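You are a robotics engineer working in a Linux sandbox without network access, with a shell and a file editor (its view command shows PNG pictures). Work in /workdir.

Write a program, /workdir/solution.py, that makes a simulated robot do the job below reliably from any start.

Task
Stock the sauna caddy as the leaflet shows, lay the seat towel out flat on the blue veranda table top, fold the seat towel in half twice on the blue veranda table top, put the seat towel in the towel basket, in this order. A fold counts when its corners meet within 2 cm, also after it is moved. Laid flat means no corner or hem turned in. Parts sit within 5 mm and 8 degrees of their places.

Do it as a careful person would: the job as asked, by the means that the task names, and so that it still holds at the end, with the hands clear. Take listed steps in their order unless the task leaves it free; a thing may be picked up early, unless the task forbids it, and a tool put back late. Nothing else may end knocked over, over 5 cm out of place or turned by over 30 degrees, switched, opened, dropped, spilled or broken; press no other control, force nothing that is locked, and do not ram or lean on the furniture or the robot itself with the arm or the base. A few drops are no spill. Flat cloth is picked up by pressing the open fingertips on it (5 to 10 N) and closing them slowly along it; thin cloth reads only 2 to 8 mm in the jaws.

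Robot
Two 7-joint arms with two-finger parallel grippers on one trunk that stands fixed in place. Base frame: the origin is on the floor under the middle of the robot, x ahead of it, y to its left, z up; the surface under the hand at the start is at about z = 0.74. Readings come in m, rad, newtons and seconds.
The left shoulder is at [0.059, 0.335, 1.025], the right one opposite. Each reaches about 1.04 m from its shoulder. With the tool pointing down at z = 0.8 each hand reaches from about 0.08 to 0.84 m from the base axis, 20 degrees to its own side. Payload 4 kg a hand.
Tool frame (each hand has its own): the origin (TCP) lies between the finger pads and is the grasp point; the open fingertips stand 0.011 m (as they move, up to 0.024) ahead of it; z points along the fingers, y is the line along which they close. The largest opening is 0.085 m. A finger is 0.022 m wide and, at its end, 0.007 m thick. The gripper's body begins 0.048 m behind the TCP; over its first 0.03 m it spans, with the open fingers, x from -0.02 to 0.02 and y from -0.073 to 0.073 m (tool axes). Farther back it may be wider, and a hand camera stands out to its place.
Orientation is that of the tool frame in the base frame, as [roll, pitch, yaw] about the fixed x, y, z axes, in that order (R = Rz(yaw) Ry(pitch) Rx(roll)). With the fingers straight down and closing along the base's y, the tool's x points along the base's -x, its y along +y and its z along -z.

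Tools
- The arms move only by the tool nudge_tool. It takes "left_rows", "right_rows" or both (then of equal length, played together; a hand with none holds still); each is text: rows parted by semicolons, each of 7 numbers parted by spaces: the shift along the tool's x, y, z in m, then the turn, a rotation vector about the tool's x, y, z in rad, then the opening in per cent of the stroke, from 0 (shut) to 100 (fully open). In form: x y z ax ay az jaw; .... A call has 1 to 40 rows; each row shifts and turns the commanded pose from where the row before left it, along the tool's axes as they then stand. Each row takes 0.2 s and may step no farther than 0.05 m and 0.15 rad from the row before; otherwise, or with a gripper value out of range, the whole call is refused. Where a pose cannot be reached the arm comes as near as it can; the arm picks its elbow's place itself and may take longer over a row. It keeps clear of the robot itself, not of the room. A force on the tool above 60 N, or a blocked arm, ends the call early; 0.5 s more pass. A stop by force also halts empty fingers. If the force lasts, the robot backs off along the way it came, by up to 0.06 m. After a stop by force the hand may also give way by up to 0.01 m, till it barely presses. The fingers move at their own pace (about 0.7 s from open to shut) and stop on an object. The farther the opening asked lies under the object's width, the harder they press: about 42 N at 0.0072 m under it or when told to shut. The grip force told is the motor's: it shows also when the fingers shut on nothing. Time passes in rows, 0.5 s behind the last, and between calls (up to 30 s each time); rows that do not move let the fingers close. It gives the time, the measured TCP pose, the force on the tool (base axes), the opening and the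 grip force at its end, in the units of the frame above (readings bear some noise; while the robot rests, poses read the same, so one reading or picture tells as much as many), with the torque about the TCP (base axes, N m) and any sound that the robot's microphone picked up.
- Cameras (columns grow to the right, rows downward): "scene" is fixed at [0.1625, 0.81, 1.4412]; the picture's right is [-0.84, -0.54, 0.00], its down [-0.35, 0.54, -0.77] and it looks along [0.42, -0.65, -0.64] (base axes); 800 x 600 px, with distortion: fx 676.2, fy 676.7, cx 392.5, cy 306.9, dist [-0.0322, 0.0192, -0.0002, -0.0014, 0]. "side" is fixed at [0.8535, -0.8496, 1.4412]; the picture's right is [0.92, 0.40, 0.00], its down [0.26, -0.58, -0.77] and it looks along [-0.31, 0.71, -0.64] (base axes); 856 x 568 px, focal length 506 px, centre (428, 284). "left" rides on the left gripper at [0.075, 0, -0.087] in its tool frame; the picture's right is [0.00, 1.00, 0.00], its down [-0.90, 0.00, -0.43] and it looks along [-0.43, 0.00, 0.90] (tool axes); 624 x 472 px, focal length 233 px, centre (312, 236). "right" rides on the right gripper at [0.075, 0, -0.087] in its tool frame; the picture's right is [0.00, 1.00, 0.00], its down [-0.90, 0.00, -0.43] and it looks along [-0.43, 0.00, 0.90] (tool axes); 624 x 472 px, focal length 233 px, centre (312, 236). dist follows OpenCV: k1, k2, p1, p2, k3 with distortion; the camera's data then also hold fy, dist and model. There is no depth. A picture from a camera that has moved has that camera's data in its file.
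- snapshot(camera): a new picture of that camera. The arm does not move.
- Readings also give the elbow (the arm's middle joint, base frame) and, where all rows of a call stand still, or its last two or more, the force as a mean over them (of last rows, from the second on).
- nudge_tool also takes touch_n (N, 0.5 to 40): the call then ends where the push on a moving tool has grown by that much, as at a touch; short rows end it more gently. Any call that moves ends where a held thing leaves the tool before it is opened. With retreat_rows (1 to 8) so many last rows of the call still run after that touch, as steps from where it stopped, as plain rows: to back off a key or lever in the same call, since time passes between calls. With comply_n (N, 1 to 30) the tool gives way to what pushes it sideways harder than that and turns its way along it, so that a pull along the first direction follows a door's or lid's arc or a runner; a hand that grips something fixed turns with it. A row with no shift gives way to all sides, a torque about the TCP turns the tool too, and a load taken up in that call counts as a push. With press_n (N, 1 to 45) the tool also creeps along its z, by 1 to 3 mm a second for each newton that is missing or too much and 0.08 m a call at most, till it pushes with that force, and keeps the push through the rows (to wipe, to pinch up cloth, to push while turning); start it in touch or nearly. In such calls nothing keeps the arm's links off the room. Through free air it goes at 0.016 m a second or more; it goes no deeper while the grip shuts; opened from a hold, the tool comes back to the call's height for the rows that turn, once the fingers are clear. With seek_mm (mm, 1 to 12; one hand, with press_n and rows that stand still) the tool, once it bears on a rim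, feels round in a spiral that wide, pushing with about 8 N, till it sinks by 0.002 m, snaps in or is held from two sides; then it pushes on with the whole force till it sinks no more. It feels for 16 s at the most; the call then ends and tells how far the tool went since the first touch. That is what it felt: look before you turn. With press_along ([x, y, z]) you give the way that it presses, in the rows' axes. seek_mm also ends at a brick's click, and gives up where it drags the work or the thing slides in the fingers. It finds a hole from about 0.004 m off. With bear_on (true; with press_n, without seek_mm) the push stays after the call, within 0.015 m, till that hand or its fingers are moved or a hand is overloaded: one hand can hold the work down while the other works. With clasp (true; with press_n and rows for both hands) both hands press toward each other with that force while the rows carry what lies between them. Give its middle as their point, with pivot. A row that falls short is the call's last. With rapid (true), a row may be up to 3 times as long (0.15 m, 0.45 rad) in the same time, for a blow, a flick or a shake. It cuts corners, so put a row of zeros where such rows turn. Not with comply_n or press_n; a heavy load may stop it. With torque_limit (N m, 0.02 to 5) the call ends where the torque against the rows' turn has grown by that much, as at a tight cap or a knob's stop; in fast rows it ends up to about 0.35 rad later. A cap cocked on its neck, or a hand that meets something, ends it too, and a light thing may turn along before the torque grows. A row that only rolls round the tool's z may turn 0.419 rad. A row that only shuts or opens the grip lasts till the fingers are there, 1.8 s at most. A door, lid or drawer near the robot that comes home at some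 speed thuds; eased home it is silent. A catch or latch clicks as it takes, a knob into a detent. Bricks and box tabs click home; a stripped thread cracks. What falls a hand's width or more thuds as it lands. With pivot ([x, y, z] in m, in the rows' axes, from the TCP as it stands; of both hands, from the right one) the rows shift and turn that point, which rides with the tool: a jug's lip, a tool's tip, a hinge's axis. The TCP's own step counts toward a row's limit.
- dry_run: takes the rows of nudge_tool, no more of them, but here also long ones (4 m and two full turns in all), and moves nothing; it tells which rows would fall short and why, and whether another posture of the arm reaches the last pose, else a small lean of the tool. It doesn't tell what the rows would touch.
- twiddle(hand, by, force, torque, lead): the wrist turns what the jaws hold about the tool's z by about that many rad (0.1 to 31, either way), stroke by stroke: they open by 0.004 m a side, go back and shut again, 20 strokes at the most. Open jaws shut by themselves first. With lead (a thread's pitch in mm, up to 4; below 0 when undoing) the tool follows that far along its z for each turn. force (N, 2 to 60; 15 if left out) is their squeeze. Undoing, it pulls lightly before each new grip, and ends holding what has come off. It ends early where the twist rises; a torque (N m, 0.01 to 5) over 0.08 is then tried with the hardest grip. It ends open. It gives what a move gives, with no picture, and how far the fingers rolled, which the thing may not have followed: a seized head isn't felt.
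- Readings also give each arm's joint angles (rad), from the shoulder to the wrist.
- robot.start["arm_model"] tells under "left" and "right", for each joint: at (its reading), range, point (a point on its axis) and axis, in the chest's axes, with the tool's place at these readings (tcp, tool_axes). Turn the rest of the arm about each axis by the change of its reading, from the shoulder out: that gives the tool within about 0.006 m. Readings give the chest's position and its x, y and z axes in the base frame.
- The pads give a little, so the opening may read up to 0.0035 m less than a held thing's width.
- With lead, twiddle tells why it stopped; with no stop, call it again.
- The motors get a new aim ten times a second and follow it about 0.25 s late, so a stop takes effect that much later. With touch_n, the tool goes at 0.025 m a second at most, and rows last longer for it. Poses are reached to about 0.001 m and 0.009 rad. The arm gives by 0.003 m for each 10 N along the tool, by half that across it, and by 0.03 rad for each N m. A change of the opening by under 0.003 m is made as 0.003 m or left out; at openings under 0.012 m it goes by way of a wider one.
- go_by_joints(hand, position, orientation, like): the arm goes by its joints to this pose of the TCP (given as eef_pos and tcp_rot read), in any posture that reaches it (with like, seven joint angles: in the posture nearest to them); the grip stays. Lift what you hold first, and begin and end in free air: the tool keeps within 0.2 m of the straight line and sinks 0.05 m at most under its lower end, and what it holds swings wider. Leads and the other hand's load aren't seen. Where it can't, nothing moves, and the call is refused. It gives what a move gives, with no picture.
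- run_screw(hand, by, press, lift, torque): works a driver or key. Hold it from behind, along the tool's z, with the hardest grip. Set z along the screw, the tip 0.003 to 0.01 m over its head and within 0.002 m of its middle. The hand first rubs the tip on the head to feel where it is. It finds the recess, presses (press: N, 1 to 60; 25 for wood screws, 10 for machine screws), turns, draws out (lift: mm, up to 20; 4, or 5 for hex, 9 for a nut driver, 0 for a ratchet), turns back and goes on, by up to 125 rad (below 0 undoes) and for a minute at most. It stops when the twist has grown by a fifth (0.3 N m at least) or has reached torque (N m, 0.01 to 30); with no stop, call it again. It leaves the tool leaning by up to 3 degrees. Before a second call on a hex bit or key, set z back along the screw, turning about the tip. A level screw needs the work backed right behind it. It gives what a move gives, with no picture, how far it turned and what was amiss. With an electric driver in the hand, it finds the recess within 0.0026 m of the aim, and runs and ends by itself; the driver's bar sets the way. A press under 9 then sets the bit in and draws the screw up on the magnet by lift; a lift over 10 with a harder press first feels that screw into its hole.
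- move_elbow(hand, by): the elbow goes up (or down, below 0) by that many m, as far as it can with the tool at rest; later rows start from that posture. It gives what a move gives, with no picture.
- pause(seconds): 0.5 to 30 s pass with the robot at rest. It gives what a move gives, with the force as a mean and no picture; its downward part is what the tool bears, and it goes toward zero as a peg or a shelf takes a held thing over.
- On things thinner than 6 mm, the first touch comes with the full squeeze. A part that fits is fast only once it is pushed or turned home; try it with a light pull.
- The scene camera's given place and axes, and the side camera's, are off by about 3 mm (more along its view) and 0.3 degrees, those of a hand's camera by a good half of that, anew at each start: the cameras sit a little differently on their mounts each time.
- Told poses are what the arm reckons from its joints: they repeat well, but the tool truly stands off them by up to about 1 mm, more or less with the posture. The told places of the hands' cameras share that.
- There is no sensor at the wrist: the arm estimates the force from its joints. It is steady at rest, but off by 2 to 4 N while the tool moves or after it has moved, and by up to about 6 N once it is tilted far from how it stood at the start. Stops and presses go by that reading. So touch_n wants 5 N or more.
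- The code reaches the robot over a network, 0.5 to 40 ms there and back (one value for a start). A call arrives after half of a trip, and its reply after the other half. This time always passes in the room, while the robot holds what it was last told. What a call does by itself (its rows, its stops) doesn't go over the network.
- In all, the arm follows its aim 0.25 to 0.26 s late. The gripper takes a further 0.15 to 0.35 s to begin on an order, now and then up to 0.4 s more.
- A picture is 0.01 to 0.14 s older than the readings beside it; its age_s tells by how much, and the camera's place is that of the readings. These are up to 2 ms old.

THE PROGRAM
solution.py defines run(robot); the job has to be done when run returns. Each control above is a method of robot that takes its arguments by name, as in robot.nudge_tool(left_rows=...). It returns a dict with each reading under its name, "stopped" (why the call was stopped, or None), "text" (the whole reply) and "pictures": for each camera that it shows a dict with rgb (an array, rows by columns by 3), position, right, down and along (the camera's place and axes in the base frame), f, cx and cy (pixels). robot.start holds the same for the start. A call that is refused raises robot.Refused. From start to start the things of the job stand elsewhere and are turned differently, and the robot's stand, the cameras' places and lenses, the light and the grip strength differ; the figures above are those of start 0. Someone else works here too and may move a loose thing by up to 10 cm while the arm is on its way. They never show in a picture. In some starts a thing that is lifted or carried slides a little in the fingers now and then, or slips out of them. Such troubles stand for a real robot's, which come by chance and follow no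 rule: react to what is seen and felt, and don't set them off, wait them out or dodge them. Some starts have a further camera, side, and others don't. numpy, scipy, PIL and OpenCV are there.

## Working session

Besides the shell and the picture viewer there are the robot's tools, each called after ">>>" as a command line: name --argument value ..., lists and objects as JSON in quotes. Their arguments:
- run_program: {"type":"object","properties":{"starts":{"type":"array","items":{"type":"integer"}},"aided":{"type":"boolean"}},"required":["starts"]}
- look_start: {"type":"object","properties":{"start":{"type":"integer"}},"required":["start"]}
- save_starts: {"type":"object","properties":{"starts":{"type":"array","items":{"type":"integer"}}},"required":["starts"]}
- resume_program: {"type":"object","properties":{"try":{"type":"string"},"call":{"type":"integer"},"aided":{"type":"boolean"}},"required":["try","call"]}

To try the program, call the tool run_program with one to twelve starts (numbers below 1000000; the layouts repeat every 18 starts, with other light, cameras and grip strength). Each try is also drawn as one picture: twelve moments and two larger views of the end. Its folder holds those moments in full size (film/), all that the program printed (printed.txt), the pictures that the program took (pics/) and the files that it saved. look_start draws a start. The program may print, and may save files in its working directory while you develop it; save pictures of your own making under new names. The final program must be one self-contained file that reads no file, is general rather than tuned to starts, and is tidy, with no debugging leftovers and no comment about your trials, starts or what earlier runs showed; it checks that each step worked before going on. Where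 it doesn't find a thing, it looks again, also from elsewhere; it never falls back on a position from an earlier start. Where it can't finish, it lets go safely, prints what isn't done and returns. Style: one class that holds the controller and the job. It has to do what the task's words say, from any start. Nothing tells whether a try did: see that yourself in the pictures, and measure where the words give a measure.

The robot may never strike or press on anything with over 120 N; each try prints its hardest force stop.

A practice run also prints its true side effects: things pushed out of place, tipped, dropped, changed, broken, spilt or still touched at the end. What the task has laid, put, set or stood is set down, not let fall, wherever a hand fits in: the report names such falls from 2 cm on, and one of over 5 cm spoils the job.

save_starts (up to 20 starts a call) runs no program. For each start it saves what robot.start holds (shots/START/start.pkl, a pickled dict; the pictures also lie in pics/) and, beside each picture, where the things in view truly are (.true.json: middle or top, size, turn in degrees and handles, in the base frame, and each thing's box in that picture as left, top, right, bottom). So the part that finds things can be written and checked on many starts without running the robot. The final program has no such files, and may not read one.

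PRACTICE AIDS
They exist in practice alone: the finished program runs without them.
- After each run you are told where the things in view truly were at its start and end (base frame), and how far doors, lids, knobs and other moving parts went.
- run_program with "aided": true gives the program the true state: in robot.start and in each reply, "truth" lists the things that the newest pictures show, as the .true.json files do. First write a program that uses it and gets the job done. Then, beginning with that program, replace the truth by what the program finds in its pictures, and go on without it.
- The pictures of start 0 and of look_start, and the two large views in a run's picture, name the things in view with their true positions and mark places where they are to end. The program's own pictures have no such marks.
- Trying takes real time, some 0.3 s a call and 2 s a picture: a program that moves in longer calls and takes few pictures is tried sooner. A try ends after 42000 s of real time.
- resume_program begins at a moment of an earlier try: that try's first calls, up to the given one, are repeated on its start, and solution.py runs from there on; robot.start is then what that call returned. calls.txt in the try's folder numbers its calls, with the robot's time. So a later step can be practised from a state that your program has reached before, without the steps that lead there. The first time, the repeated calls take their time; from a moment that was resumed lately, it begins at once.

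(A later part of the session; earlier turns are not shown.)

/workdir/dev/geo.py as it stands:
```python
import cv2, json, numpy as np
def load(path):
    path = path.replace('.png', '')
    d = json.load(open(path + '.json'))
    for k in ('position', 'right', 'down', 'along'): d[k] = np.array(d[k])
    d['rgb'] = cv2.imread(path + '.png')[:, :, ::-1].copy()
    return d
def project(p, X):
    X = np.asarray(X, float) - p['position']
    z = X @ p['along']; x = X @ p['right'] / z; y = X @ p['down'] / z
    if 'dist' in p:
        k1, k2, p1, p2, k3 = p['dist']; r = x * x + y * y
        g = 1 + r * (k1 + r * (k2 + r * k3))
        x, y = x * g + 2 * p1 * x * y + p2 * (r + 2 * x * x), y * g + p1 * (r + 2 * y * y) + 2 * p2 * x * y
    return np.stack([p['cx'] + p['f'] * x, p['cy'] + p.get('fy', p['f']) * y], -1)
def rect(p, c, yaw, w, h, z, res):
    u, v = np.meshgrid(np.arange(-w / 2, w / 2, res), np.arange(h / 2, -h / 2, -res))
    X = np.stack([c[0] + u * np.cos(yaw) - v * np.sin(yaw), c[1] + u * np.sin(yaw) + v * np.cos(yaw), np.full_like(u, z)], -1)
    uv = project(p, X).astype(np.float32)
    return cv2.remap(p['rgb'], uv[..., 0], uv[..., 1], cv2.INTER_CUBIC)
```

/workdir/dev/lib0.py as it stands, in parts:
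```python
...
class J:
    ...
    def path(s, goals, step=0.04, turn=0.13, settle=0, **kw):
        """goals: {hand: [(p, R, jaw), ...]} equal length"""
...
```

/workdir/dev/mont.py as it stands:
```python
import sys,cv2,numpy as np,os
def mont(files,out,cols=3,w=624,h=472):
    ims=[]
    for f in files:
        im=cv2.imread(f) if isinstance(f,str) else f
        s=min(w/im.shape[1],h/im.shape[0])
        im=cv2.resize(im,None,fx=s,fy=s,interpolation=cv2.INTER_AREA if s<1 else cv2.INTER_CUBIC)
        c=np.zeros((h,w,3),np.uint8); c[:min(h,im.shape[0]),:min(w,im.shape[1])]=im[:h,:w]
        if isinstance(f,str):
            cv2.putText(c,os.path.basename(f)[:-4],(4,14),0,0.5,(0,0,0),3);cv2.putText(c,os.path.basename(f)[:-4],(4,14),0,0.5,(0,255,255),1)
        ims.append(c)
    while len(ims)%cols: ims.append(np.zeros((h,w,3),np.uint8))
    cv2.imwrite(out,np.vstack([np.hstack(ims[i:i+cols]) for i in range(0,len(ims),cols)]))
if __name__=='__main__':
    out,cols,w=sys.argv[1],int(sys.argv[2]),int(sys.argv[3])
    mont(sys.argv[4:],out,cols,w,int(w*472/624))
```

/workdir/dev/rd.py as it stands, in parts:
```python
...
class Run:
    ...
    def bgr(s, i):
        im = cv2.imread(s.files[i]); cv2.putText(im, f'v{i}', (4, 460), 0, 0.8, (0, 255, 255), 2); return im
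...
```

```bash
cd /workdir && sed -n 1370,1700p dev/core.py; cat dev/ex.py
```

```text
            ahead = np.sign(way @ heading(angle - np.pi / 2))
            end = Hold(*(self.site + (hem.drop / 2 - short) * way), 0.01, angle, grip.span, LEAN * ahead)
            plan = self.plan_lay(grip, gap, end, way, hem.drop - depth + 0.015, ((0.004, 0.01), (0.05, 0.008)))
            if plan is not None:
                self.note("LAY", kind, "flip" if ahead * facing > 0 else "keep", way.round(), hem.drop, round(grip.span, 3))
                self.last_lay = kind
                self.balked = [] if self.lay(plan, gap) else self.balked + [kind]
                return True
        return False

    def stroke(self, hand, tip, way, floor):
        """The poses of a pinned stroke toward a tip, by opening, push and slope; None where the hand has no room."""
        for swerve, turn in product((0.0, 0.35, -0.35, 0.7, -0.7), (0.0, np.pi)):
            along = way @ spin(swerve)
            yaw, slack = self.wrist_yaw(hand, tip, self.nearest_yaw(hand, tip, along) + turn)

            def pose(gap, lift, rise):
                return self.leaning(hand, tip + (gap / 2 - PIN) * along, floor + lift + min(rise, 0.0), yaw, gap,
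                                    rise / np.hypot(gap + 0.007, rise) * along)

            if slack > 0.08 and (floor or all(self.fits(hand, pose(gap, 0.0, 0.004)) for gap in (0.014, STROKE))):
                return pose
        return None

    def iron(self, tips, floor=0.0):
        """Flatten tips of the cloth: one finger pins it, and as the jaws open the other one skims outward over the tip.

        `tips` has, for each hand, the point where a tip belongs, the way outward, and how deep it is turned in.
        The outer finger rises as it meets a turned-in tip, to turn it like a page, and ends by pressing it down."""
        strokes = {hand: self.stroke(hand, tip, way, floor) for hand, (tip, way, _) in tips.items()}
        strokes = {hand: pose for hand, pose in strokes.items() if pose}
        self.note("iron", list(strokes), [round(1000 * tips[hand][2]) for hand in strokes])
        gaps = np.arange(0.012, PIN - 0.004, 0.004)
        if not strokes or not self.move({hand: [pose(gaps[0], lift, SKIM) for lift in (0.1, 0.03)]
                                         for hand, pose in strokes.items()}, rest=1):
            return
        paths = {}
        for hand, pose in strokes.items():
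            self.go(hand, pose(gaps[0], -0.004, SKIM), touch_n=6)
            level = self.tool(hand)[0][2] - pose(gaps[0], 0.0, SKIM).z - 0.002
            self.note("level", hand, round(level + 0.002, 4))
            cut = tips[hand][2]
            rises = np.interp(gaps + 0.007 - PIN + 2 * cut, (0.003, 0.012), (0.0015, 0.011)) if cut else np.full(len(gaps), SKIM)
            steps = list(zip(gaps, rises)) + [(gaps[-1], rise) for rise in (rises[-1], SKIM, 0.0, -0.003, *[-0.005] * 4, SKIM)]
            paths[hand] = [pose(gap, level, rise)._replace(gap=next_gap) for (gap, rise), (next_gap, _) in zip(steps[:1] + steps, steps)]
        self.move(paths, rest=2, stroking=True)
        self.peek(*strokes)
        for lift in (0.03, 0.1):
            self.move({hand: [pose(steps[-1][0], lift, SKIM)] for hand, pose in strokes.items()})

    def smooth(self, cloth, corners, least):
        """Iron those corners of the flat towel that lack some least length, two at a time."""
        self.park(*SIDE)
        for edge in edges(corners, heading(0.0)):
            cuts = cdist(edge, cloth.outline).min(1)
            self.iron({hand: (tip, unit(np.sign(within(np.r_[corners.mean(0), bearing(edge[1] - edge[0])], tip)) @ spin(-bearing(edge[1] - edge[0]))),
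                              max(cut, 0.014) * (cut > 0.007))
                       for hand, tip, cut in zip(("right", "left"), edge, cuts) if cut >= least})
            self.peek(*SIDE)
        self.park(*SIDE)

    def lies_as(self, cloth, size, stray, misfit):
        """The corners, long side first, if the cloth lies as a rectangle of a size within some limits; otherwise None."""
        if cloth is None or cloth.cut:
            return None
        corners, strayed = fit_sheet(cloth)
        sides = np.linalg.norm(np.roll(corners, -1, 0) - corners, axis=1)
        first = int(sides[0] + sides[2] < sides[1] + sides[3])
        errors = np.roll(sides, -first) - np.tile(size, 2)
        self.note("sheet", np.round(errors * 1000), "stray", round(strayed * 1000, 1), "area", round(cloth.area / np.prod(size), 3))
        return np.roll(corners, -first, 0) if strayed < stray and np.abs(errors).max() < misfit else None

    def choose_lay(self, cloth, corners):
        """The kind of lay that best mends a towel which lies nearly flat.

        A lay opens what is turned up at the trailing hem; what is tucked under has to pass over the table's edge."""
        near, far = (cdist(edge, cloth.outline).min(1).max() > FLAT for edge in edges(corners, heading(0.0)))
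        length, width = (np.linalg.norm(np.diff(edges(corners, heading(angle)), axis=1), axis=-1).min() for angle in (0.0, np.pi / 2))
        if self.last_lay == "flip" and (far or width < TOWEL[1] - 0.01):
            return "near"
        if length < TOWEL[0] - 0.012:
            return "flip" if self.last_lay == "side" and width > TOWEL[1] - 0.01 and not near else "far" if self.last_lay == "side" else "side"
        if self.last_lay != "far" and (near or not far and self.last_lay != "near"):
            return "far"
        return "near" if self.last_lay == "far" and width < TOWEL[1] - 0.01 else "flip"

    def spread(self, cloth, turn, wish):
        """Open the towel further: by a hem where one shows, if possible with the kind of lay wished for, otherwise by its tips."""
        options = []
        for hem in find_hems(cloth) if self.stalled < 3 else []:
            far = leftward(hem.line[-1] - hem.line[0])[0] < 0
            for kind in ["side"] if hem.drop == TOWEL[0] else ["far"] if far else ["near", "flip"]:
                liking = (kind == wish) + 0.15 * (kind == "far") - 0.1 * (kind == "flip") - 0.2 * (kind == self.last_lay)
                options.append((hem.merit + liking - 0.6 * self.balked.count(kind), hem, kind))
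        options.sort(key=lambda option: -option[0])
        self.note("hems", wish, [(np.round(hem.line[[0, -1]], 3).tolist(), round(float(merit), 2), kind) for merit, hem, kind in options[:3]])
        if any(self.lay_by_hem(cloth, hem, kind) for _, hem, kind in options[:10]):
            self.stalled = self.stalled + 1 if cloth.area < 0.75 * np.prod(TOWEL) else 0
        else:
            self.stalled, self.last_lay = 0, None
            self.open_heap(cloth, turn)

    def lay_flat(self):
        """Open the towel out until it lies flat. Returns its corners, or None."""
        smoothed, unseen = False, 0
        for turn in range(30):
            self.park(*SIDE)
            cloth = self.see_towel(self.site)
            unseen += cloth is None
            if unseen > 2 or self.state["t"] > PATIENCE:
                break
            corners = self.lies_as(cloth, TOWEL, 0.07, 0.05)
            lack = 1.0 if corners is None else cdist(corners, cloth.outline).min(1).max()
            if not smoothed and 0.006 < lack < 0.045 and self.lies_as(cloth, TOWEL, 0.045, 0.014) is not None:
                self.note("STEP smooth", lack)
                self.smooth(cloth, corners, 0.006)
                smoothed = True
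            elif lack < FLAT and self.lies_as(cloth, TOWEL, FLAT + 0.001, 0.012) is not None:
                self.inspect("flat")
                return corners
            elif cloth is not None:
                self.spread(cloth, turn, None if corners is None else self.choose_lay(cloth, corners))
                smoothed = False
        return None

    # ---- folding and stowing ----

    def fold_once(self, corners):
        """Pinch a ridge along the flat towel's middle, let both halves hang from it, and lay them down together.

        Returns the corners of the half, or None."""
        self.note("STEP first")
        for gap in (0.058, 0.066, 0.058):
            middle = edges(corners, heading(0.0)).mean(0)
            grip = hold_between(*raised([inset(middle, -0.019), inset(middle, 0.019)], 0.0))
            end = Hold(self.site[0] + 0.01, self.site[1], 0.012, np.pi / 2, grip.span)
            plan = self.plan_lay(grip, gap, end, heading(0.0), HALF[1] - LIP, ((0.012, 0.012), (0.034, 0.012)))
            if plan is None:
                break
            self.lay(plan, gap)
            cloth = self.see_towel(self.site - (0.04, 0.0))
            corners = self.lies_as(cloth, TOWEL, 0.015, 0.015)
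            if corners is None:
                self.inspect("half")
                return self.lies_as(cloth, HALF, 0.014, 0.016)
        return None

    def overhang(self, hand, edge, inward):
        """How much more of the lower layer shows at the start of a short edge than at its end, going by the last stripe."""
        view = self.look_down(hand, edge.mean(0) + (0.04, 0.0), 0.88)
        depths = np.arange(-0.02, 0.05, 0.0004)
        warm, redness, _, _ = warmth(view, np.linspace(*edge, 54)[3:-3, None] + depths[:, None] * inward, TABLE + 2 * LAYER)
        cloth = warm > (np.median(warm[:, depths < -0.01]) + np.percentile(warm[:, depths > 0.03], 40)) / 2
        red = redness > (np.median(redness[:, depths > 0.03]) + np.percentile(redness, 95)) / 2
        margins = depths[::-1][red[:, ::-1].argmax(1)] - depths[cloth.argmax(1)]
        self.note("margins", hand, np.round(1000 * margins)[::4])
        return 1.6 * (np.median(margins[:16]) - np.median(margins[-16:]))

    def sight_edge(self, hand, point, inward, yaw):
        """Where the cloth's edge passes a point, seen from close above and from both sides, so that the camera's error cancels."""
        depths, found = np.arange(-0.02, 0.04, 0.0004), []
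        grid = (point + np.outer(np.linspace(-0.01, 0.01, 11), leftward(inward)))[:, None] + depths[:, None] * inward
        for turned in (self.wrist_yaw(hand, point, yaw + np.pi)[0], yaw):
            self.go(hand, self.leaning(hand, point + 0.045 * heading(turned), 0.11, turned, STROKE), rest=2)
            warm = warmth(self.look(hand), grid, TABLE + LAYER)[0]
            found.append(np.median(depths[np.argmax(warm > np.median(warm[:, depths < -0.01]) + 0.35, 1)]))
        self.note("sighted", np.round(1000 * np.array(found), 1))
        return point + np.mean(found) * inward

    def fold(self, hand, corner, edge, goal):
        """Turn a point of an edge up and lay it over on a goal; it is laid back if the corner beside it stays behind."""
        way = unit(goal - edge)
        yaw = self.nearest_yaw(hand, edge, way)
        edge = self.sight_edge(hand, edge, way, yaw)
        span = np.linalg.norm(goal - edge)

        def at(short, lift, tilt, gap=0.0):
            return self.leaning(hand, goal - short * way, lift, yaw, gap, tilt * way)

        arc = [at(span / 2 + short, lift, tilt) for short, lift, tilt in SWING]
        if self.turn_up(hand, edge, way, yaw, 0.0043, 0.034, 0.005):
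            self.peek(hand)
            cloth = self.map_towel(self.look(hand)) if self.go(hand, *arc[:3], pace=0.03, rest=1) and self.grips(hand) else None
            self.true_corners("lifted")
            self.note("behind", None if cloth is None else round(1000 * cdist([corner], cloth.outline).min()))
            if cloth is not None and cdist([corner], cloth.outline).min() > 0.035:
                self.go(hand, *arc[3:], pace=0.03, rest=1)
                self.go(hand, at(0.023, 0.035, -0.4), at(0.019, 0.009, -0.4), pace=0.015, rest=1)
                self.true_corners("down")
                self.peek(hand)
                self.go(hand, at(0.016, 0.009, -0.4, 0.02), rest=3)
                self.go(hand, at(-0.006, 0.017, -0.4, 0.02), at(-0.006, 0.1, 0.0, 0.02), pace=0.015)
                self.peek(hand)
                return
            self.go(hand, *arc[1::-1], at(span - 0.025, 0.009, 0.0), pace=0.03)
        self.drop(hand)

    def fold_again(self, corners):
        """Bring one end of the halved towel over to the other. Returns the corners of the quarter, or None.

        Both layers rise together where the lower one sticks out, so that end is tried first."""
        self.note("STEP second")
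        tried = []
        for along in (0.08, 0.085, 0.076, 0.08):
            ends = {hand: edges(corners, heading(-SIDE[hand] * np.pi / 2))[:, ::int(SIDE[hand])] for hand in SIDE}
            ways = {hand: unit(goal.mean(0) - moving.mean(0)) for hand, (moving, goal) in ends.items()}
            self.park(*SIDE)
            overhangs = {hand: np.clip(self.overhang(hand, ends[hand][0], ways[hand]), -0.002, 0.012) for hand in SIDE}
            hand = max(SIDE, key=lambda hand: overhangs[hand] - 0.0005 * SIDE[hand] - 0.005 * tried.count(hand))
            self.note("FOLD", hand, {hand: round(1000 * value, 1) for hand, value in overhangs.items()})
            tried.append(hand)
            (moving, goal), way = ends[hand], ways[hand]
            self.make_way_for(hand)
            self.fold(hand, moving[0], inset(moving, along), inset(goal, along) - overhangs[hand] / 3 * way)
            self.nose = SIDE[hand] * leftward(way) - way
            cloth = self.see_towel(corners.mean(0) + 0.06 * way, 1.05, hand)
            corners = self.lies_as(cloth, HALF, 0.018, 0.018)
            if corners is None:
                self.inspect("quarter")
                return self.lies_as(cloth, QUARTER, 0.016, 0.022)
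        return None

    def slide(self, start, end, turn):
        """Rest the fingertips on the folded towel's middle and slide it to a place, turning it on the way."""
        path = [self.leaning("right", start + share * (end - start), 0.0, share * turn - max(turn, 0) - 0.3, STROKE)
                for share in np.linspace(0, 1, 4)]
        if self.go("right", *(path[0]._replace(z=path[0].z + lift) for lift in (0.1, 0.03)), rest=1):
            self.go("right", path[0], touch_n=5)
            level = max(self.tool("right")[0][2] - path[0].z - 0.002, LAYER)
            self.note("rest", round(level, 4), self.state["right_ft_force"])
            self.go("right", *(pose._replace(z=pose.z + level) for pose in path), rest=1, stroking=True)
            self.nose = self.nose @ spin(-turn)
        self.rise("right", 0.88)

    def tow(self, tip, way, along):
        """Take the folded towel by the tip where its creases meet and tow it over the rim, steering it square with the basket."""
        yaw = self.wrist_yaw("right", tip, bearing(way) - np.pi / 2)[0]
        if not self.turn_up("right", tip, -way, yaw, 0.008, 0.056, 0.012):
            return self.drop("right")
        end = placed(self.basket, np.sign(along @ spin(self.basket[2])) * (0.076, 0.066))
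        points, turns = plan_tow(tip - 0.025 * way, way, end, along, self.front + 0.03)
        done = np.r_[0, np.cumsum(np.linalg.norm(np.diff(points, axis=0), axis=1))]
        lifts = np.minimum(np.interp(done, (0, 0.015, 0.05), (0.03, 0.06, 0.09)),
                           np.interp(done[-1] - done, (0, 0.015, 0.06, 0.11), (0.014, 0.03, 0.065, 0.09)))
        self.note("tow", round(np.degrees(bearing(along))), round(np.degrees(bearing(way) + turns[-1])), np.round(points[::6], 3).tolist())
        path = [self.leaning("right", point, lift, yaw + turn, 0.0, -min(8 * gone, 0.4) * way @ spin(-turn))
                for point, lift, turn, gone in zip(points, lifts, turns, done)]
        if self.go("right", *path, pace=0.03, rest=1) and self.grips("right"):
            self.true_corners("down")
            self.peek("right")
            along = way @ spin(-turns[-1])
            for ahead, lift, tilt in ((0.003, 0.012, -0.4), (0.018, 0.03, -0.4), (0.018, 0.1, 0.0)):
                self.go("right", self.leaning("right", end + ahead * along, lift, path[-1].yaw, 0.022, tilt * along), rest=2)
        self.drop("right")

    def stow(self, corners):
        """Line the folded towel up beside the basket and tow it in. Returns whether it lies folded in there."""
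        self.note("STEP stow")
        self.make_way_for("right")
        for _ in range(6):
            self.follow_basket()
            tip, middle = np.argmax(corners @ self.nose), corners.mean(0)
            way = self.nose = unit(corners[tip] - middle)
            side = np.sign(way @ leftward(corners[tip] - corners[tip ^ 1]))
            along = heading(self.basket[2] - np.pi / 2 - side * (np.pi / 2 - bearing(QUARTER)))
            spots = placed(self.basket, [(side * aside, 0.31) for aside in np.arange(0.1, -0.15, -0.01)])
            spot = spots[np.argmax((spots[:, 0] > self.front + 0.15) & (spots[:, 0] < 0.7))]
            turn = wrap(self.basket[2] - np.pi / 2 + 0.15 * side - bearing(way))
            if np.linalg.norm(middle - self.basket[:2]) < 0.04:
                spot = self.basket[:2]
                self.slide(middle, spot, wrap(bearing(along) - bearing(way)))
            elif self.room(middle)[1] < 0.08:
                return False
            elif np.linalg.norm(spot - middle) > 0.025 or abs(turn) > 0.25:
                self.slide(middle, spot, turn)
            else:
                spot = self.basket[:2]
                self.tow(corners[tip], way, along)
            corners = self.lies_as(self.see_towel(spot, 1.0, "right"), QUARTER, 0.022, 0.028)
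            self.inspect("moved")
            if corners is None:
                return False
            if np.all(np.abs(within(self.basket, corners)) < np.array(BASKET[:2]) / 2 + 0.005):
                return True
        return False

    # ---- the whole job ----

    def tend_towel(self):
        """Lay the towel flat, fold it twice and stow it; after a step that went wrong, begin again by laying it flat."""
        for _ in range(6):
            self.done = 1
            corners = self.lay_flat()
            if corners is None:
                return
            for fold in (self.fold_once, self.fold_again):
                if corners is not None:
                    self.done += 1
                    corners = fold(corners)
            if corners is not None:
                self.done += 1
                if self.stow(corners):
                    self.done += 1
                    return

    def work(self):
        """Do the job, leave the hands clear, and say what is not done."""
        try:
            self.home("right")
            self.done = int(self.stock_caddy())
            self.note("STOCKED", self.done)
            self.park("left")
            if self.done and self.find_site():
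                self.tend_towel()
            self.park(*SIDE)
        except self.robot.Refused as refusal:
            print("The robot refused a move:", refusal)
        if self.done < len(STEPS):
            print("Not done:", "; ".join(STEPS[self.done:]))


def run(robot):
    SaunaJob(robot).work()
from res import *
def counter():
    import fcntl
    with open('/workdir/dev/count.txt', 'r+') as f:
        fcntl.flock(f, fcntl.LOCK_EX); k = int(f.read()); f.seek(0); f.truncate(); f.write(str(k + 1)); f.flush()
    return k
def squeeze(j, poses, final, depth=0.0035, drift=(0.0, 0.0), touch=True):
    """press and close to a final gap"""
    closing = {}
    for hand, pose in poses.items():
        if touch: j.go(hand, pose._replace(z=pose.z - 0.008), touch_n=6)
        level = j.tool(hand)[0][2] - depth if touch else pose.z
        gaps = np.linspace(pose.gap, final, 2 + int((pose.gap - final) / 0.0055))
        sag = np.array([tip_reach(g) for g in gaps]); levels = level + 0.85 * np.r_[0, sag[:-1] - sag[0]]
        shut = np.r_[0, pose.gap - gaps[:-1]]
        closing[hand] = [pose._replace(x=pose.x + 0.001 * (k % 2) + drift[0] * d, y=pose.y + drift[1] * d, z=z, gap=gap) for k, (z, gap, d) in enumerate(zip(levels, gaps, shut))]
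    j.move(closing, rest=3)
    j.note('squeeze', round(final, 3), [(j.width(h), j.state[h + '_ft_force'][2]) for h in poses])
    return {h: p[-1] for h, p in closing.items()}
def ease(j, last, top=0.02):
    j.move({h: [p._replace(z=p.z + rise) for rise in np.geomspace(0.0015, top, 9)] for h, p in last.items()}, rest=1)
    j.note('eased', [j.width(h) for h in last])
def pressed(j, poses, final, force=7, drift=0.0):
    """touch, then close under a steady push"""
    for hand, pose in poses.items(): j.go(hand, pose._replace(z=pose.z - 0.008), touch_n=6)
    gap = next(iter(poses.values())).gap
    gaps = np.r_[np.linspace(gap, final, 2 + int((gap - final) / 0.007)), final, final]
    j.state = j.robot.nudge_tool(**{h + '_rows': '; '.join(f'{0.001 * (-1) ** k} 0 0 0 0 0 {100 * g / STROKE:.1f}' for k, g in enumerate(gaps)) for h in poses}, press_n=force)
    j.note('pressed', final, [(j.width(h), j.state[h + '_ft_force'][2]) for h in poses])
    for h in poses: j.resync(h); j.goal[h] = j.goal[h]._replace(gap=final)
    return {h: j.goal[h] for h in poses}
def leaned(j, hold, gap, lean):
    """hands at a hold, leaning toward -y about the fingertips"""
    out = {}
    for h, p in j.hands_at(hold, gap).items():
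        q = p._replace(roll=lean * np.sign(np.cos(p.yaw))); shift = tip_reach(gap) * (tool_axes(p)[:, 2] - tool_axes(q)[:, 2])
        out[h] = Pose(*(q[:3] + shift + (gap / 2 + 0.007) * abs(np.sin(lean)) * UP), *q[3:])
    return out
def along(j, steps, **k):
    P = [leaned(j, *s) for s in steps]; j.hold = steps[-1][0]
    return j.move({h: [p[h] for p in P] for h in SIDE}, **k)
def tilted_at(j, hold, gap, tilt):
    """hands at a hold with the fingers pointing a little along the horizontal vector tilt (its length is the angle)"""
    out = {}
    for h, p in j.hands_at(hold, gap).items():
        a = np.linalg.norm(tilt); axes = Rotation.from_rotvec(np.cross(-UP, raised(tilt, 0.0))).as_matrix() @ tool_axes(p)
        yaw, pitch, roll = Rotation.from_matrix(axes * [-1, 1, -1]).as_euler('ZYX')
        low = lambda A: np.abs(A[2, :2]) @ (0.011, gap / 2 + 0.007)
        shift = tip_reach(gap) * (tool_axes(p)[:, 2] - axes[:, 2]) + (low(axes) - low(tool_axes(p))) * UP
        out[h] = Pose(*(p[:3] + shift), p.yaw + wrap(yaw - p.yaw), -pitch, roll, gap)
    return out
def path(j, steps, **k):
    P = [tilted_at(j, *s) for s in steps]; j.hold = steps[-1][0]
    return j.move({h: [p[h] for p in P] for h in SIDE}, **k)
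def spread(c):
    return int(1000 * cdist(c, c).max())
def quarter(j, tag):
    corners = j.lies_as(j.see_towel(j.site, 1.0), np.array(TOWEL) / 2, 0.06, 0.07); j.note('==', tag, spread(j.true_corners(tag))); return corners
def edge_pinch(j, a, b, inward, d, tilt, inset=0.014, beyond=0.012, depth=0.0035):
    """a: right end, b: left end"""
    way = unit(b - a); gap = d + beyond; mid = (d - beyond) / 2 * inward
    grip = hold_between(*raised([b - inset * way + mid, a + inset * way + mid], 0.0))
    j.note('twist', j.choose_twist([grip], gap), j.twist)
    def pinch(poses, press=True):
        tilted = tilted_at(j, grip, gap, tilt * inward)
        j.move({h: [p._replace(z=p.z + 0.02)] for h, p in tilted.items()}); j.peek('right')
        last = squeeze(j, tilted, d / 2, depth, drift=inward / 2); j.peek('right')
        last = squeeze(j, last, 0.0, drift=inward / 2, touch=False); j.true_corners('p2')
        ease(j, last); j.peek(*SIDE)
        return True
    j.pinch = pinch
    j.pinch_pair(grip, gap)
    j.hold = shifted(j.hold, gap / 2 * inward)
def tip_pose(j, hand, place, lift, yaw, gap, tilt):
    """fingertips' middle over place, lowest point at lift, fingers pointing along the horizontal vector tilt"""
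    up = tool_axes(Pose(0, 0, 0, yaw)); axes = Rotation.from_rotvec(np.cross(-UP, raised(np.array(tilt, float), 0.0))).as_matrix() @ up
    y, pitch, roll = Rotation.from_matrix(axes * [-1, 1, -1]).as_euler('ZYX')
    tips = raised(place, TABLE + lift + np.abs(axes[2, :2]) @ (0.011, gap / 2 + 0.007))
    return Pose(*(tips - tip_reach(gap) * axes[:, 2]), yaw + wrap(y - yaw), -pitch, roll, gap)
def sides(j):
    c = j.lies_as(j.see_towel(j.site, 1.05), (TOWEL[1], TOWEL[0] / 2), 0.03, 0.04); j.true_corners('half')
    return [sorted(side, key=lambda p: p[0]) for side in np.split(c[np.argsort(c[:, 1])], 2)]
def line(ends, depth, lift, inset=0.016):
    way = unit(ends[1] - ends[0]); off = depth * leftward(way)
    return hold_between(*raised([ends[0] + inset * way + off, ends[1] - inset * way + off], lift))
```

```bash
cd /workdir && cat > dev/build.py <<'E'
import re,sys,ast
s=open('/workdir/dev/core.py').read()
out=[l for l in s.split('\n') if not re.match(r'\s*self\.(note|tell|peek|true_corners|inspect)\(',l)]
t='\n'.join(out)
tree=ast.parse(t)
names=[n.name for n in ast.walk(tree) if isinstance(n,ast.FunctionDef)]+[x.id for n in tree.body if isinstance(n,ast.Assign) for x in n.targets if isinstance(x,ast.Name)]
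print('unused:',[n for n in names if len(re.findall(r'\b'+n+r'\b',t))<2 and n not in('run','__init__')])
print(len(out),'lines; longest',max(map(len,out)))
open(sys.argv[1] if len(sys.argv)>1 else '/workdir/solution.py','w').write(t)
E
python3 dev/build.py /workdir/dev/built.py; cat dev/res.py dev/devjob.py; cat dev/story.py dev/by.py dev/rd.py; nproc; free -g
```

```text
unused: ['on_plane']
1638 lines; longest 150
"""set a job up for a resumed try"""
from devjob import *
import re
class R(Dev):
    DEPTH=0.002; INSET=0.012; GAP=0.04; ROUNDS=6; FOLD_GAP=0.04
    def restore(s, run):
        log = open(f'/workdir/runs/{run}/log.txt').read(); f = lambda t: np.array(t.split(), float)
        m = re.findall(r'calibrated \[(.*?)\] \S+ \[(.*?)\]', log)[-1]
        s.caddy = f(m[0]); s.mount['left'] = f(m[1]) / 1000
        s.leaflet = f(re.findall(r'leaflet \[(.*?)\]', log)[-1]); s.basket = f(re.findall(r'basket \[(.*?)\]', log)[-1])
        s.front = float(re.findall(r'front ([\d.]+)', log)[-1]); s.site = f(re.findall(r'site \[(.*?)\]', log)[-1])
        s.stocked = list(PARTS)
        s.note('calibrated', s.caddy, 1, s.mount['left'] * 1000); s.note('leaflet', s.leaflet); s.note('front', s.front, 'basket', s.basket); s.note('site', s.site); s.note('STOCKED')
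        for h in SIDE:
            s.goal[h] = s.goal[h]._replace(yaw=s.wrist_yaw(h, s.goal[h], s.goal[h].yaw)[0])
    def truth(s):
        return (s.things('seat towel') or [None])[0]
    def tell(s, tag):
        t = s.truth()
        if t: s.note('T', tag, 'open', t['lies_open'], 'top', t['top_z'], t['own_corners'])
    def true_corners(s, tag=None):
        s.robot.snapshot(camera='scene')
        c = np.array(s.truth()['own_corners'])
        if tag: s.note('C', tag, np.round((c - (0, 0, 0.741)) * 1000).astype(int).tolist(), s.truth()['top_z'])
        return c
    def peek(s, *hands):
        for h in hands: s.look(h)
    def side(s, place, way=(0.0, 1.0), hand='right', lean=0.55, lift=0.05):
        way = np.array(way); old = s.goal[hand]
        yaw = s.wrist_yaw(hand, place, bearing(way))[0]
        s.go(hand, s.leaning(hand, place, 0.13, yaw, STROKE), s.leaning(hand, place, lift, yaw, STROKE, lean * way), rest=2); s.look(hand)
        s.go(hand, s.leaning(hand, place, 0.13, yaw, STROKE))
    def scene(s):
        s.robot.snapshot(camera='scene')
def guard(fn, cls=R):
    def run(robot):
        j = cls(robot)
        try: fn(j)
        except Exception: j.note(traceback.format_exc())
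        finally: j.save()
    return run
import sys, pickle, time, json, traceback
sys.path.insert(0, '/workdir/dev')
from core import *
import core
np.set_printoptions(suppress=True, linewidth=200, precision=4)
NAMES = {'first can': 'berry cordial can', 'second can': 'berry cordial can', 'green bottle': 'green scent bottle', 'brown bottle': 'brown scent bottle',
         'grey bottle': 'grey scent bottle', 'balm pot': 'foot balm pot', 'soap': 'round yellow soap', 'brush': 'round bath brush'}

def watchdog(limit):
    """Ends a practice try that takes too long."""
    import threading, os, signal, faulthandler
    def late(*a): raise TimeoutError('watchdog')
    try:
        signal.signal(signal.SIGALRM, late); signal.alarm(int(limit))
    except ValueError:
        pass
    t = threading.Timer(limit + 120, lambda: os._exit(3)); t.daemon = True; t.start()

class Spy:
    """Logs every call of the robot."""
    def __init__(s, robot):
        s._r = robot; s.start = robot.start; s.Refused = robot.Refused; s.n = 0; s.truth = robot.start.get('truth'); s.t = robot.start.get('t', 0)
        s.f = open('log.txt', 'w', buffering=1); s.t0 = time.time()
    def __getattr__(s, name):
        fn = getattr(s._r, name)
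        def call(**kw):
            r = fn(**kw); s.n += 1
            if r.get('truth') and (name == 'snapshot' or not s.truth): s.truth = r['truth']
            s.t = r.get('t', s.t)
            if r.get('stopped') and 'as much as was asked' not in r['stopped']: print(f'  [{s.n}] STOP', r['stopped'][:200], file=s.f)
            for l in r['text'].split('\n'):
                if name != 'dry_run' and any(k in l for k in ('out of reach', 'sound', 'heard', 'thud', 'click')): print(f'  [{s.n}] !!', l[:200], file=s.f)
            return r
        return call

class Dev(SaunaJob):
    LIMIT = 3300
    def __init__(s, robot):
        s.views = []; watchdog(s.LIMIT)
        super().__init__(Spy(robot))
    def note(s, *a):
        print(f'[{s.robot.n} v{len(s.views) - 1} t{s.robot.t:.0f} r{time.time() - s.robot.t0:.0f}]', *a, file=s.robot.f)
    def look(s, hand):
        v = super().look(hand)
        s.views.append(dict(hand=hand, tool=v['tool'], gap=s.width(hand), truth=s.robot.truth, mount=s.mount[hand].copy(), n=s.robot.n, goal=dict(s.goal),
                            tools={h: s.tool(h) for h in SIDE}, by=sys._getframe(1).f_code.co_name))
        v['index'] = len(s.views) - 1; s.save()
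        return v
    def save(s):
        pickle.dump(s.views, open('views.pkl', 'wb'))
    def things(s, name):
        return [t for t in s.robot.truth if t['name'] == name] if s.robot.truth else []
"""one line per step of a whole try"""
import sys, re, glob, numpy as np
for pat in sys.argv[1:]:
  for d in sorted(glob.glob('/workdir/runs/'+pat+'*'), key=lambda d:(d[:17],int(d.split('start')[1]))):
    out=[]; late=False
    for l in open(d+'/log.txt'):
        if m:=re.search(r'v(\d+) .* T round open (\S+) top (\S+) (.*)',l):
            c=np.array(eval(m[4])); s=np.linalg.norm(np.roll(c,-1,0)[:,:2]-c[:,:2],axis=1)
            out.append(f'v{m[1]}:{m[2][1:]}'+(f"({round(1000*max((0.432,0.332,0.432,0.332)-s))})" if float(m[2])>0.9 else f"^{round(1000*(float(m[3])-.741))}" if late else ''))
        elif m:=re.search(r'STEP (\w+)',l): out.append(m[1].upper()); late=m[1]!='smooth'
        elif m:=re.search(r'\] hems \w+ \[\]',l): out.append('heap'); late=False
        elif m:=re.search(r'\] LAY (\w+) ',l): out.append(m[1]); late=False
        elif m:=re.search(r'\] eased \[(\S+?)\]',l): out.append('e'+str(round(1000*float(m[1]),1))) if late else 0
        elif m:=re.search(r'\] FOLD (\w)',l): out.append(m[1].upper()+'['+'/'.join(str(round(float(x))) for x in re.findall(r'\((-?[\d.]+)\)',l))+']')
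        elif m:=re.search(r'\] behind (\w+)',l): out.append('b'+m[1])
        elif '] rest ' in l: out.append('slide')
        elif '] tow ' in l: out.append('tow')
        elif 'T kite' in l: out.append('k')
        elif m:=re.search(r'span 0(\.\d\d)',l): out.append(m[1])
        elif 'no room' in l: out.append('#') if out[-1]!='#' else 0
        elif 'held thing left' in l: out.append('SLIP')
        elif 'STOP' in l: out.append('STOP')
        elif 'out of reach' in l: out.append('R')
        elif 'hung False' in l: out.append('lost')
        elif m:=re.search(r'== (\w+) (\d+|\[.*?\])',l): out.append('<'+','.join(re.findall(r'\d+',m[2]))+'>')
        elif 'Traceback' in l: out.append('CRASH')
        elif 'SETBACK' in l: out.append('setback')
        elif m:=re.search(r'DONE (\d)',l): out.append('DONE'+m[1])
        elif m:=re.search(r'VAR (.*)',l): out.append(re.sub(r"[{}' ]|[A-Z0-9]+':",'',m[1]))
        if m:=re.search(r' r(\d+)\]',l): t=m[1]
    print(d.split('/')[-1],f'r{t}',' '.join(o for o in out if o))
"""by.py cols width crop name runs... : pictures taken by a function"""
from rd import *
cols,w=int(sys.argv[1]),int(sys.argv[2]); x0,y0,x1,y1=eval(sys.argv[3]); ims=[]
for a in sys.argv[5:]:
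  for d in sorted(glob.glob('/workdir/runs/'+a+'*')):
    r=Run(d)
    for i,m in enumerate(r.meta):
        if m['by'] in sys.argv[4].split(','):
            im=cv2.imread(r.files[i])[y0:y1,x0:x1]; im=cv2.resize(im,None,fx=2,fy=2,interpolation=cv2.INTER_CUBIC)
            cv2.putText(im,f"{d.split('/')[-1].replace('_start','s')} v{i} {m['hand'][0]}",(2,24),0,0.9,(0,255,255),2); ims.append(im)
mont(ims,'/workdir/v/a.png',cols,w,int(w*(y1-y0)/(x1-x0)))
"""reading runs"""
import sys, glob, pickle, os
sys.path.insert(0, '/workdir/dev')
from core import *
import geo
from mont import mont
np.set_printoptions(suppress=True, linewidth=200, precision=4)
class _R: pass
def job(cls=SaunaJob):
    r = _R(); r.start = pickle.load(open('/workdir/shots/0/start.pkl', 'rb')); return cls(r)
class Run:
    def __init__(s, d, cls=SaunaJob):
        s.d = d if os.path.isdir(d) else glob.glob('/workdir/runs/' + d)[0]
        s.meta = pickle.load(open(s.d + '/views.pkl', 'rb'))
        s.files = [f for f in sorted(glob.glob(s.d + '/pics/*.png'), key=lambda f: int(os.path.basename(f).split('_')[0])) if not os.path.basename(f).startswith('000') and ('left' in f[-10:] or 'right' in f[-10:])]
        s.files = s.files[len(s.files) - len(s.meta):]
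        s.j = job(cls)
    def view(s, i):
        m = s.meta[i]; s.j.mount[m['hand']] = m['mount']
        v = s.j.make_view(m['hand'], geo.load(s.files[i]), m['tool'], m['gap']); v['meta'] = m
        return v
    def bgr(s, i):
        im = cv2.imread(s.files[i]); cv2.putText(im, f'v{i}', (4, 460), 0, 0.8, (0, 255, 255), 2); return im
if __name__ == '__main__':
    r = Run(sys.argv[1]); cols = int(sys.argv[2]); w = int(sys.argv[3]); idx = []
    for a in sys.argv[4:]:
        idx += list(range(int(a.split(':')[0]), min(len(r.meta), int(a.split(':')[1])))) if ':' in a else [int(a)]
    mont([r.bgr(i) for i in idx], '/workdir/v/a.png', cols, w, int(w * 472 / 624))
2
               total        used        free      shared  buff/cache   available
Mem:               3           0           3           0           0           3
Swap:              0           0           0
```

```bash
cd /workdir && python3 dev/story.py 113; for d in runs/113_*; do echo $d $(grep -E "STOCKED|AT " $d/log.txt | sed -E 's/\[[0-9]+ v[0-9]+ (t[0-9]+ r[0-9]+)\]/\1/' | tr '\n' '|'); done
```

```text
113_start54 r3708 v42:.27 heap R k .31 k .32 k .40 v51:.52 far v54:.66 # side v57:.97(8) FIRST v60:.48^25 <17,18> v61:.48^25 far v64:.48 heap k .38 v70:.66 near v73:.96(19) FIRST v76:.47^26 <9,9> SECOND R[-1/-1] e1.4 b13 v83:.45^26 L[-2/-2] e1.4 b49 v92:.23^36 <59> STOW slide v94:.24^36 <58> e3.6 tow v97:.28^33 <55> v98:.28^33 heap k v101:.19 heap k .37 k .42 v108:.44 heap R k .37 k .38
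113_start55 r1149 v42:.27 heap R k .34 k .40 v48:.73 # side v51:.98(13) SMOOTH v57:.98(9) FIRST # v58:.98(9) FIRST # v59:.98(9) FIRST # v60:.98(9) FIRST # v61:.98(9) FIRST # v62:.98(9) FIRST # DONE2
113_start56 r2015 v42:.27 heap k .40 v47:.25 heap k .41 v51:.49 heap k .44 v55:.48 heap k .50 v59:.27 heap k .40 v63:.45 near v66:.92(53) flip DONE1
113_start57 r3717 v42:.27 heap k .38 v46:.35 heap k .49 v50:.55 # side v53:.54 side v56:.79 near v59:.91(99) far v62:.99(8) FIRST v65:.49^21 <10,22> v66:.49^21 far v69:.48 near v72:.44 far v75:.47 heap k .39 v79:.5 far v82:.55 far v85:.61 far v88:.69 heap k .47 v92:.51 near v95:.85 far v98:.91(109) near v101:.93(47) side v104:.96(32) SMOOTH v110:.96(19) FIRST v113:.5^15 <8,10> SECOND L[6/-2] e2.2 b14 v120:.5^21
113_start58 r1282 v42:.27 heap k .39 v46:.52 # side v49:.98(10) SMOOTH v55:.98(9) FIRST v58:.5^18 <5,27> SECOND R[2/12] e1.6 b72 v67:.25^29 <193> STOW slide v69:.26^24 <194> e4.4 tow v72:.27^28 <199> DONE5
113_start59 r2590 v42:.27 heap k .43 v46:.36 # side v49:.35 # R k .44 v53:.34 # k .36 k .46 v59:.52 # k .41 v64:.47 # side v67:.75 near v70:.95(18) SMOOTH v77:.96(14) FIRST v80:.5^14 <6,8> SECOND L[7/-1] e2.3 b96 v89:.25^27 <84> STOW slide v91:.26^22 <84> e4.0 tow v94:.26^32 <80> slide v96:.26^32 <87> DONE5
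113_start62 r3678 v42:.27 heap k .42 v46:.3 heap k .50 v50:.52 # k SLIP .45 v55:.48 side v58:.77 near v61:.84 far v64:.95(91) side v67:.92(69) far v70:.94(110) side v73:.99(4) SMOOTH SLIP v79:.99(5) FIRST v82:.49^13 <5,7> SECOND L[6/0] e2.5 b56 v91:.26^15 <12> STOW slide v93:.26^15 <11> e4.3 tow v96:.28^23 <30> v97:.28^23 heap k .41 v101:.47 heap k .36 k .42 v108:.51 heap k .38 v112:.49 heap k .35
113_start63 r1601 v42:.27 heap k .27 k .42 v49:.52 near v52:.98(16) SMOOTH v58:.98(9) FIRST v61:.52^17 <12,20> SECOND L[0/-2] e2.5 b52 v70:.26^33 <56> STOW slide v72:.26^33 <55> e3.9 tow v75:.25^45 <47> DONE5
113_start65 r3719 v42:.27 heap k .35 k .40 v48:.56 near v51:.54 heap k .37 v55:.51 heap k .33 k .32 k .46 v63:.24 heap k .36 k .42 v69:.34 heap k .50 v73:.52 side v76:.5 # side v79:.5 side v82:.66 heap k .36 k .38 v89:.68 far v92:.9 near v95:.95(69) far v98:.97(17) FIRST v101:.51^19 <7,22> SECOND
113_start67 r1527 v42:.27 heap k .42 v46:.41 near v49:.78 far v52:.98(11) SMOOTH v58:.98(10) FIRST v61:.5^10 <6,8> SECOND L[4/-2] e2.0 b65 v70:.26^30 <26> STOW slide v72:.26^29 <24> e3.6 tow v75:.27^21 <22> DONE5
113_start68 r1541 SLIP setback v48:.27 heap k .35 R k .41 v54:.85 near v57:.99(14) SMOOTH v63:.99(14) FIRST v66:.5^27 <15,26> SECOND L[1/-2] e2.5 b106 v75:.25^34 <36> STOW slide v77:.26^33 <35> e3.9 tow v80:.26^34 <45> DONE5
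113_start71 r474 SLIP setback setback setback setback setback setback setback setback setback setback DONE0
runs/113_start54 t197 r264 STOCKED 1|t461 r1538 AT flat 258|t501 r1641 AT half 278|t679 r2219 AT flat 364|t718 r2348 AT half 384|t813 r2536 AT quarter 436|t839 r2599 AT moved 447|t872 r2698 AT moved 463|
runs/113_start55 t201 r259 STOCKED 1|t402 r1114 AT flat 229|t408 r1120 AT flat 233|t414 r1126 AT flat 237|t420 r1133 AT flat 241|t426 r1140 AT flat 245|t432 r1147 AT flat 249|
runs/113_start56 t201 r265 STOCKED 1|
runs/113_start57 t214 r279 STOCKED 1|t539 r1515 AT flat 279|t576 r1628 AT half 299|t1212 r3534 AT flat 580|t1249 r3642 AT half 600|
runs/113_start58 t199 r265 STOCKED 1|t356 r826 AT flat 213|t394 r977 AT half 233|t441 r1096 AT quarter 261|t466 r1149 AT moved 273|t504 r1280 AT moved 289|
runs/113_start59 t202 r261 STOCKED 1|t695 r2179 AT flat 354|t735 r2281 AT half 374|t783 r2405 AT quarter 402|t812 r2466 AT moved 414|t845 r2565 AT moved 430|t855 r2588 AT moved 439|
runs/113_start62 t198 r266 STOCKED 1|t772 r2188 AT flat 375|t810 r2289 AT half 395|t856 r2405 AT quarter 423|t886 r2472 AT moved 435|t920 r2576 AT moved 451|
runs/113_start63 t210 r262 STOCKED 1|t402 r1167 AT flat 235|t443 r1318 AT half 255|t489 r1425 AT quarter 283|t515 r1490 AT moved 294|t549 r1599 AT moved 310|
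runs/113_start65 t194 r257 STOCKED 1|t1067 r3603 AT flat 531|t1107 r3719 AT half 552|
runs/113_start67 t195 r268 STOCKED 1|t392 r1078 AT flat 232|t432 r1212 AT half 253|t477 r1335 AT quarter 281|t503 r1406 AT moved 292|t536 r1526 AT moved 308|
runs/113_start68 t230 r299 STOCKED 1|t419 r1102 AT flat 249|t458 r1248 AT half 269|t505 r1365 AT quarter 297|t531 r1425 AT moved 308|t565 r1538 AT moved 324|
runs/113_start71 t331 r462 STOCKED 0|
```

```bash
cd /workdir && grep -h -E "\] C (flat|half|quarter|moved|down|lifted)" runs/113_start{54,57,58,59,62,63,65,67,68}/log.txt | cut -c1-150 | sed -E 's/\[[0-9]+ (v[0-9]+) t[0-9]+ r[0-9]+\]/\1/' | grep -E "half|quarter"; python3 dev/by.py 4 480 '[90,20,530,350]' look_down 113_start59 113_start67 >/dev/null; python3 - <<'E'
import sys; sys.path.insert(0,'/workdir/dev')
from rd import *
ims=[]
for s,idx in ((59,(81,82,85,86,87,88,89)),(67,(62,63,66,67,68,69,70)),(63,(62,63,66,67,68,69,70)),(62,(83,84,87,88,89,90,91))):
    r=Run(f'113_start{s}')
    for i in idx[2:6]: ims.append(r.bgr(i))
mont(ims,'/workdir/v/a.png',4,480,363)
E
```

```text
v60 C half [[471, 223, 17], [460, -210, 0], [469, -224, 0], [466, 211, 5]] 0.766
v76 C half [[485, 217, 0], [480, -215, 0], [476, -218, 7], [483, 209, 3]] 0.767
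v92 C quarter [[490, -190, 25], [479, -218, 0], [483, -222, 7], [532, -190, 2]] 0.777
v65 C half [[391, 359, 4], [367, -76, 0], [362, -85, 1], [377, 343, 0]] 0.762
v113 C half [[376, 349, 0], [363, -85, 0], [356, -88, 0], [370, 341, 0]] 0.756
v58 C half [[375, 253, 2], [387, -156, 2], [376, -181, 0], [378, 250, 0]] 0.759
v67 C quarter [[375, 253, 2], [468, 85, 24], [380, 233, 4], [378, 251, 0]] 0.77
v80 C half [[404, 253, 4], [409, -181, 0], [405, -185, 3], [405, 245, 4]] 0.755
v89 C quarter [[443, -181, 3], [407, -178, 0], [402, -180, 5], [486, -171, 4]] 0.768
v82 C half [[364, 239, 1], [358, -198, 0], [354, -196, 1], [360, 233, 1]] 0.754
v91 C quarter [[365, -200, 5], [358, -197, 0], [354, -195, 1], [357, -199, 4]] 0.756
v61 C half [[454, 249, 0], [445, -186, 3], [457, -187, 0], [474, 249, 0]] 0.758
v70 C quarter [[439, -193, 6], [442, -188, 0], [457, -187, 0], [474, -158, 33]] 0.774
v101 C half [[383, 251, 9], [365, -181, 0], [361, -179, 5], [397, 236, 2]] 0.76
v61 C half [[368, 192, 0], [378, -242, 0], [377, -244, 8], [364, 188, 1]] 0.751
v70 C quarter [[399, -231, 7], [377, -242, 0], [377, -244, 7], [374, -240, 7]] 0.771
v66 C half [[383, 334, 0], [372, -99, 0], [387, -100, 0], [409, 332, 0]] 0.768
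v75 C quarter [[371, -96, 2], [370, -100, 0], [386, -100, 0], [401, -89, 15]] 0.775
```

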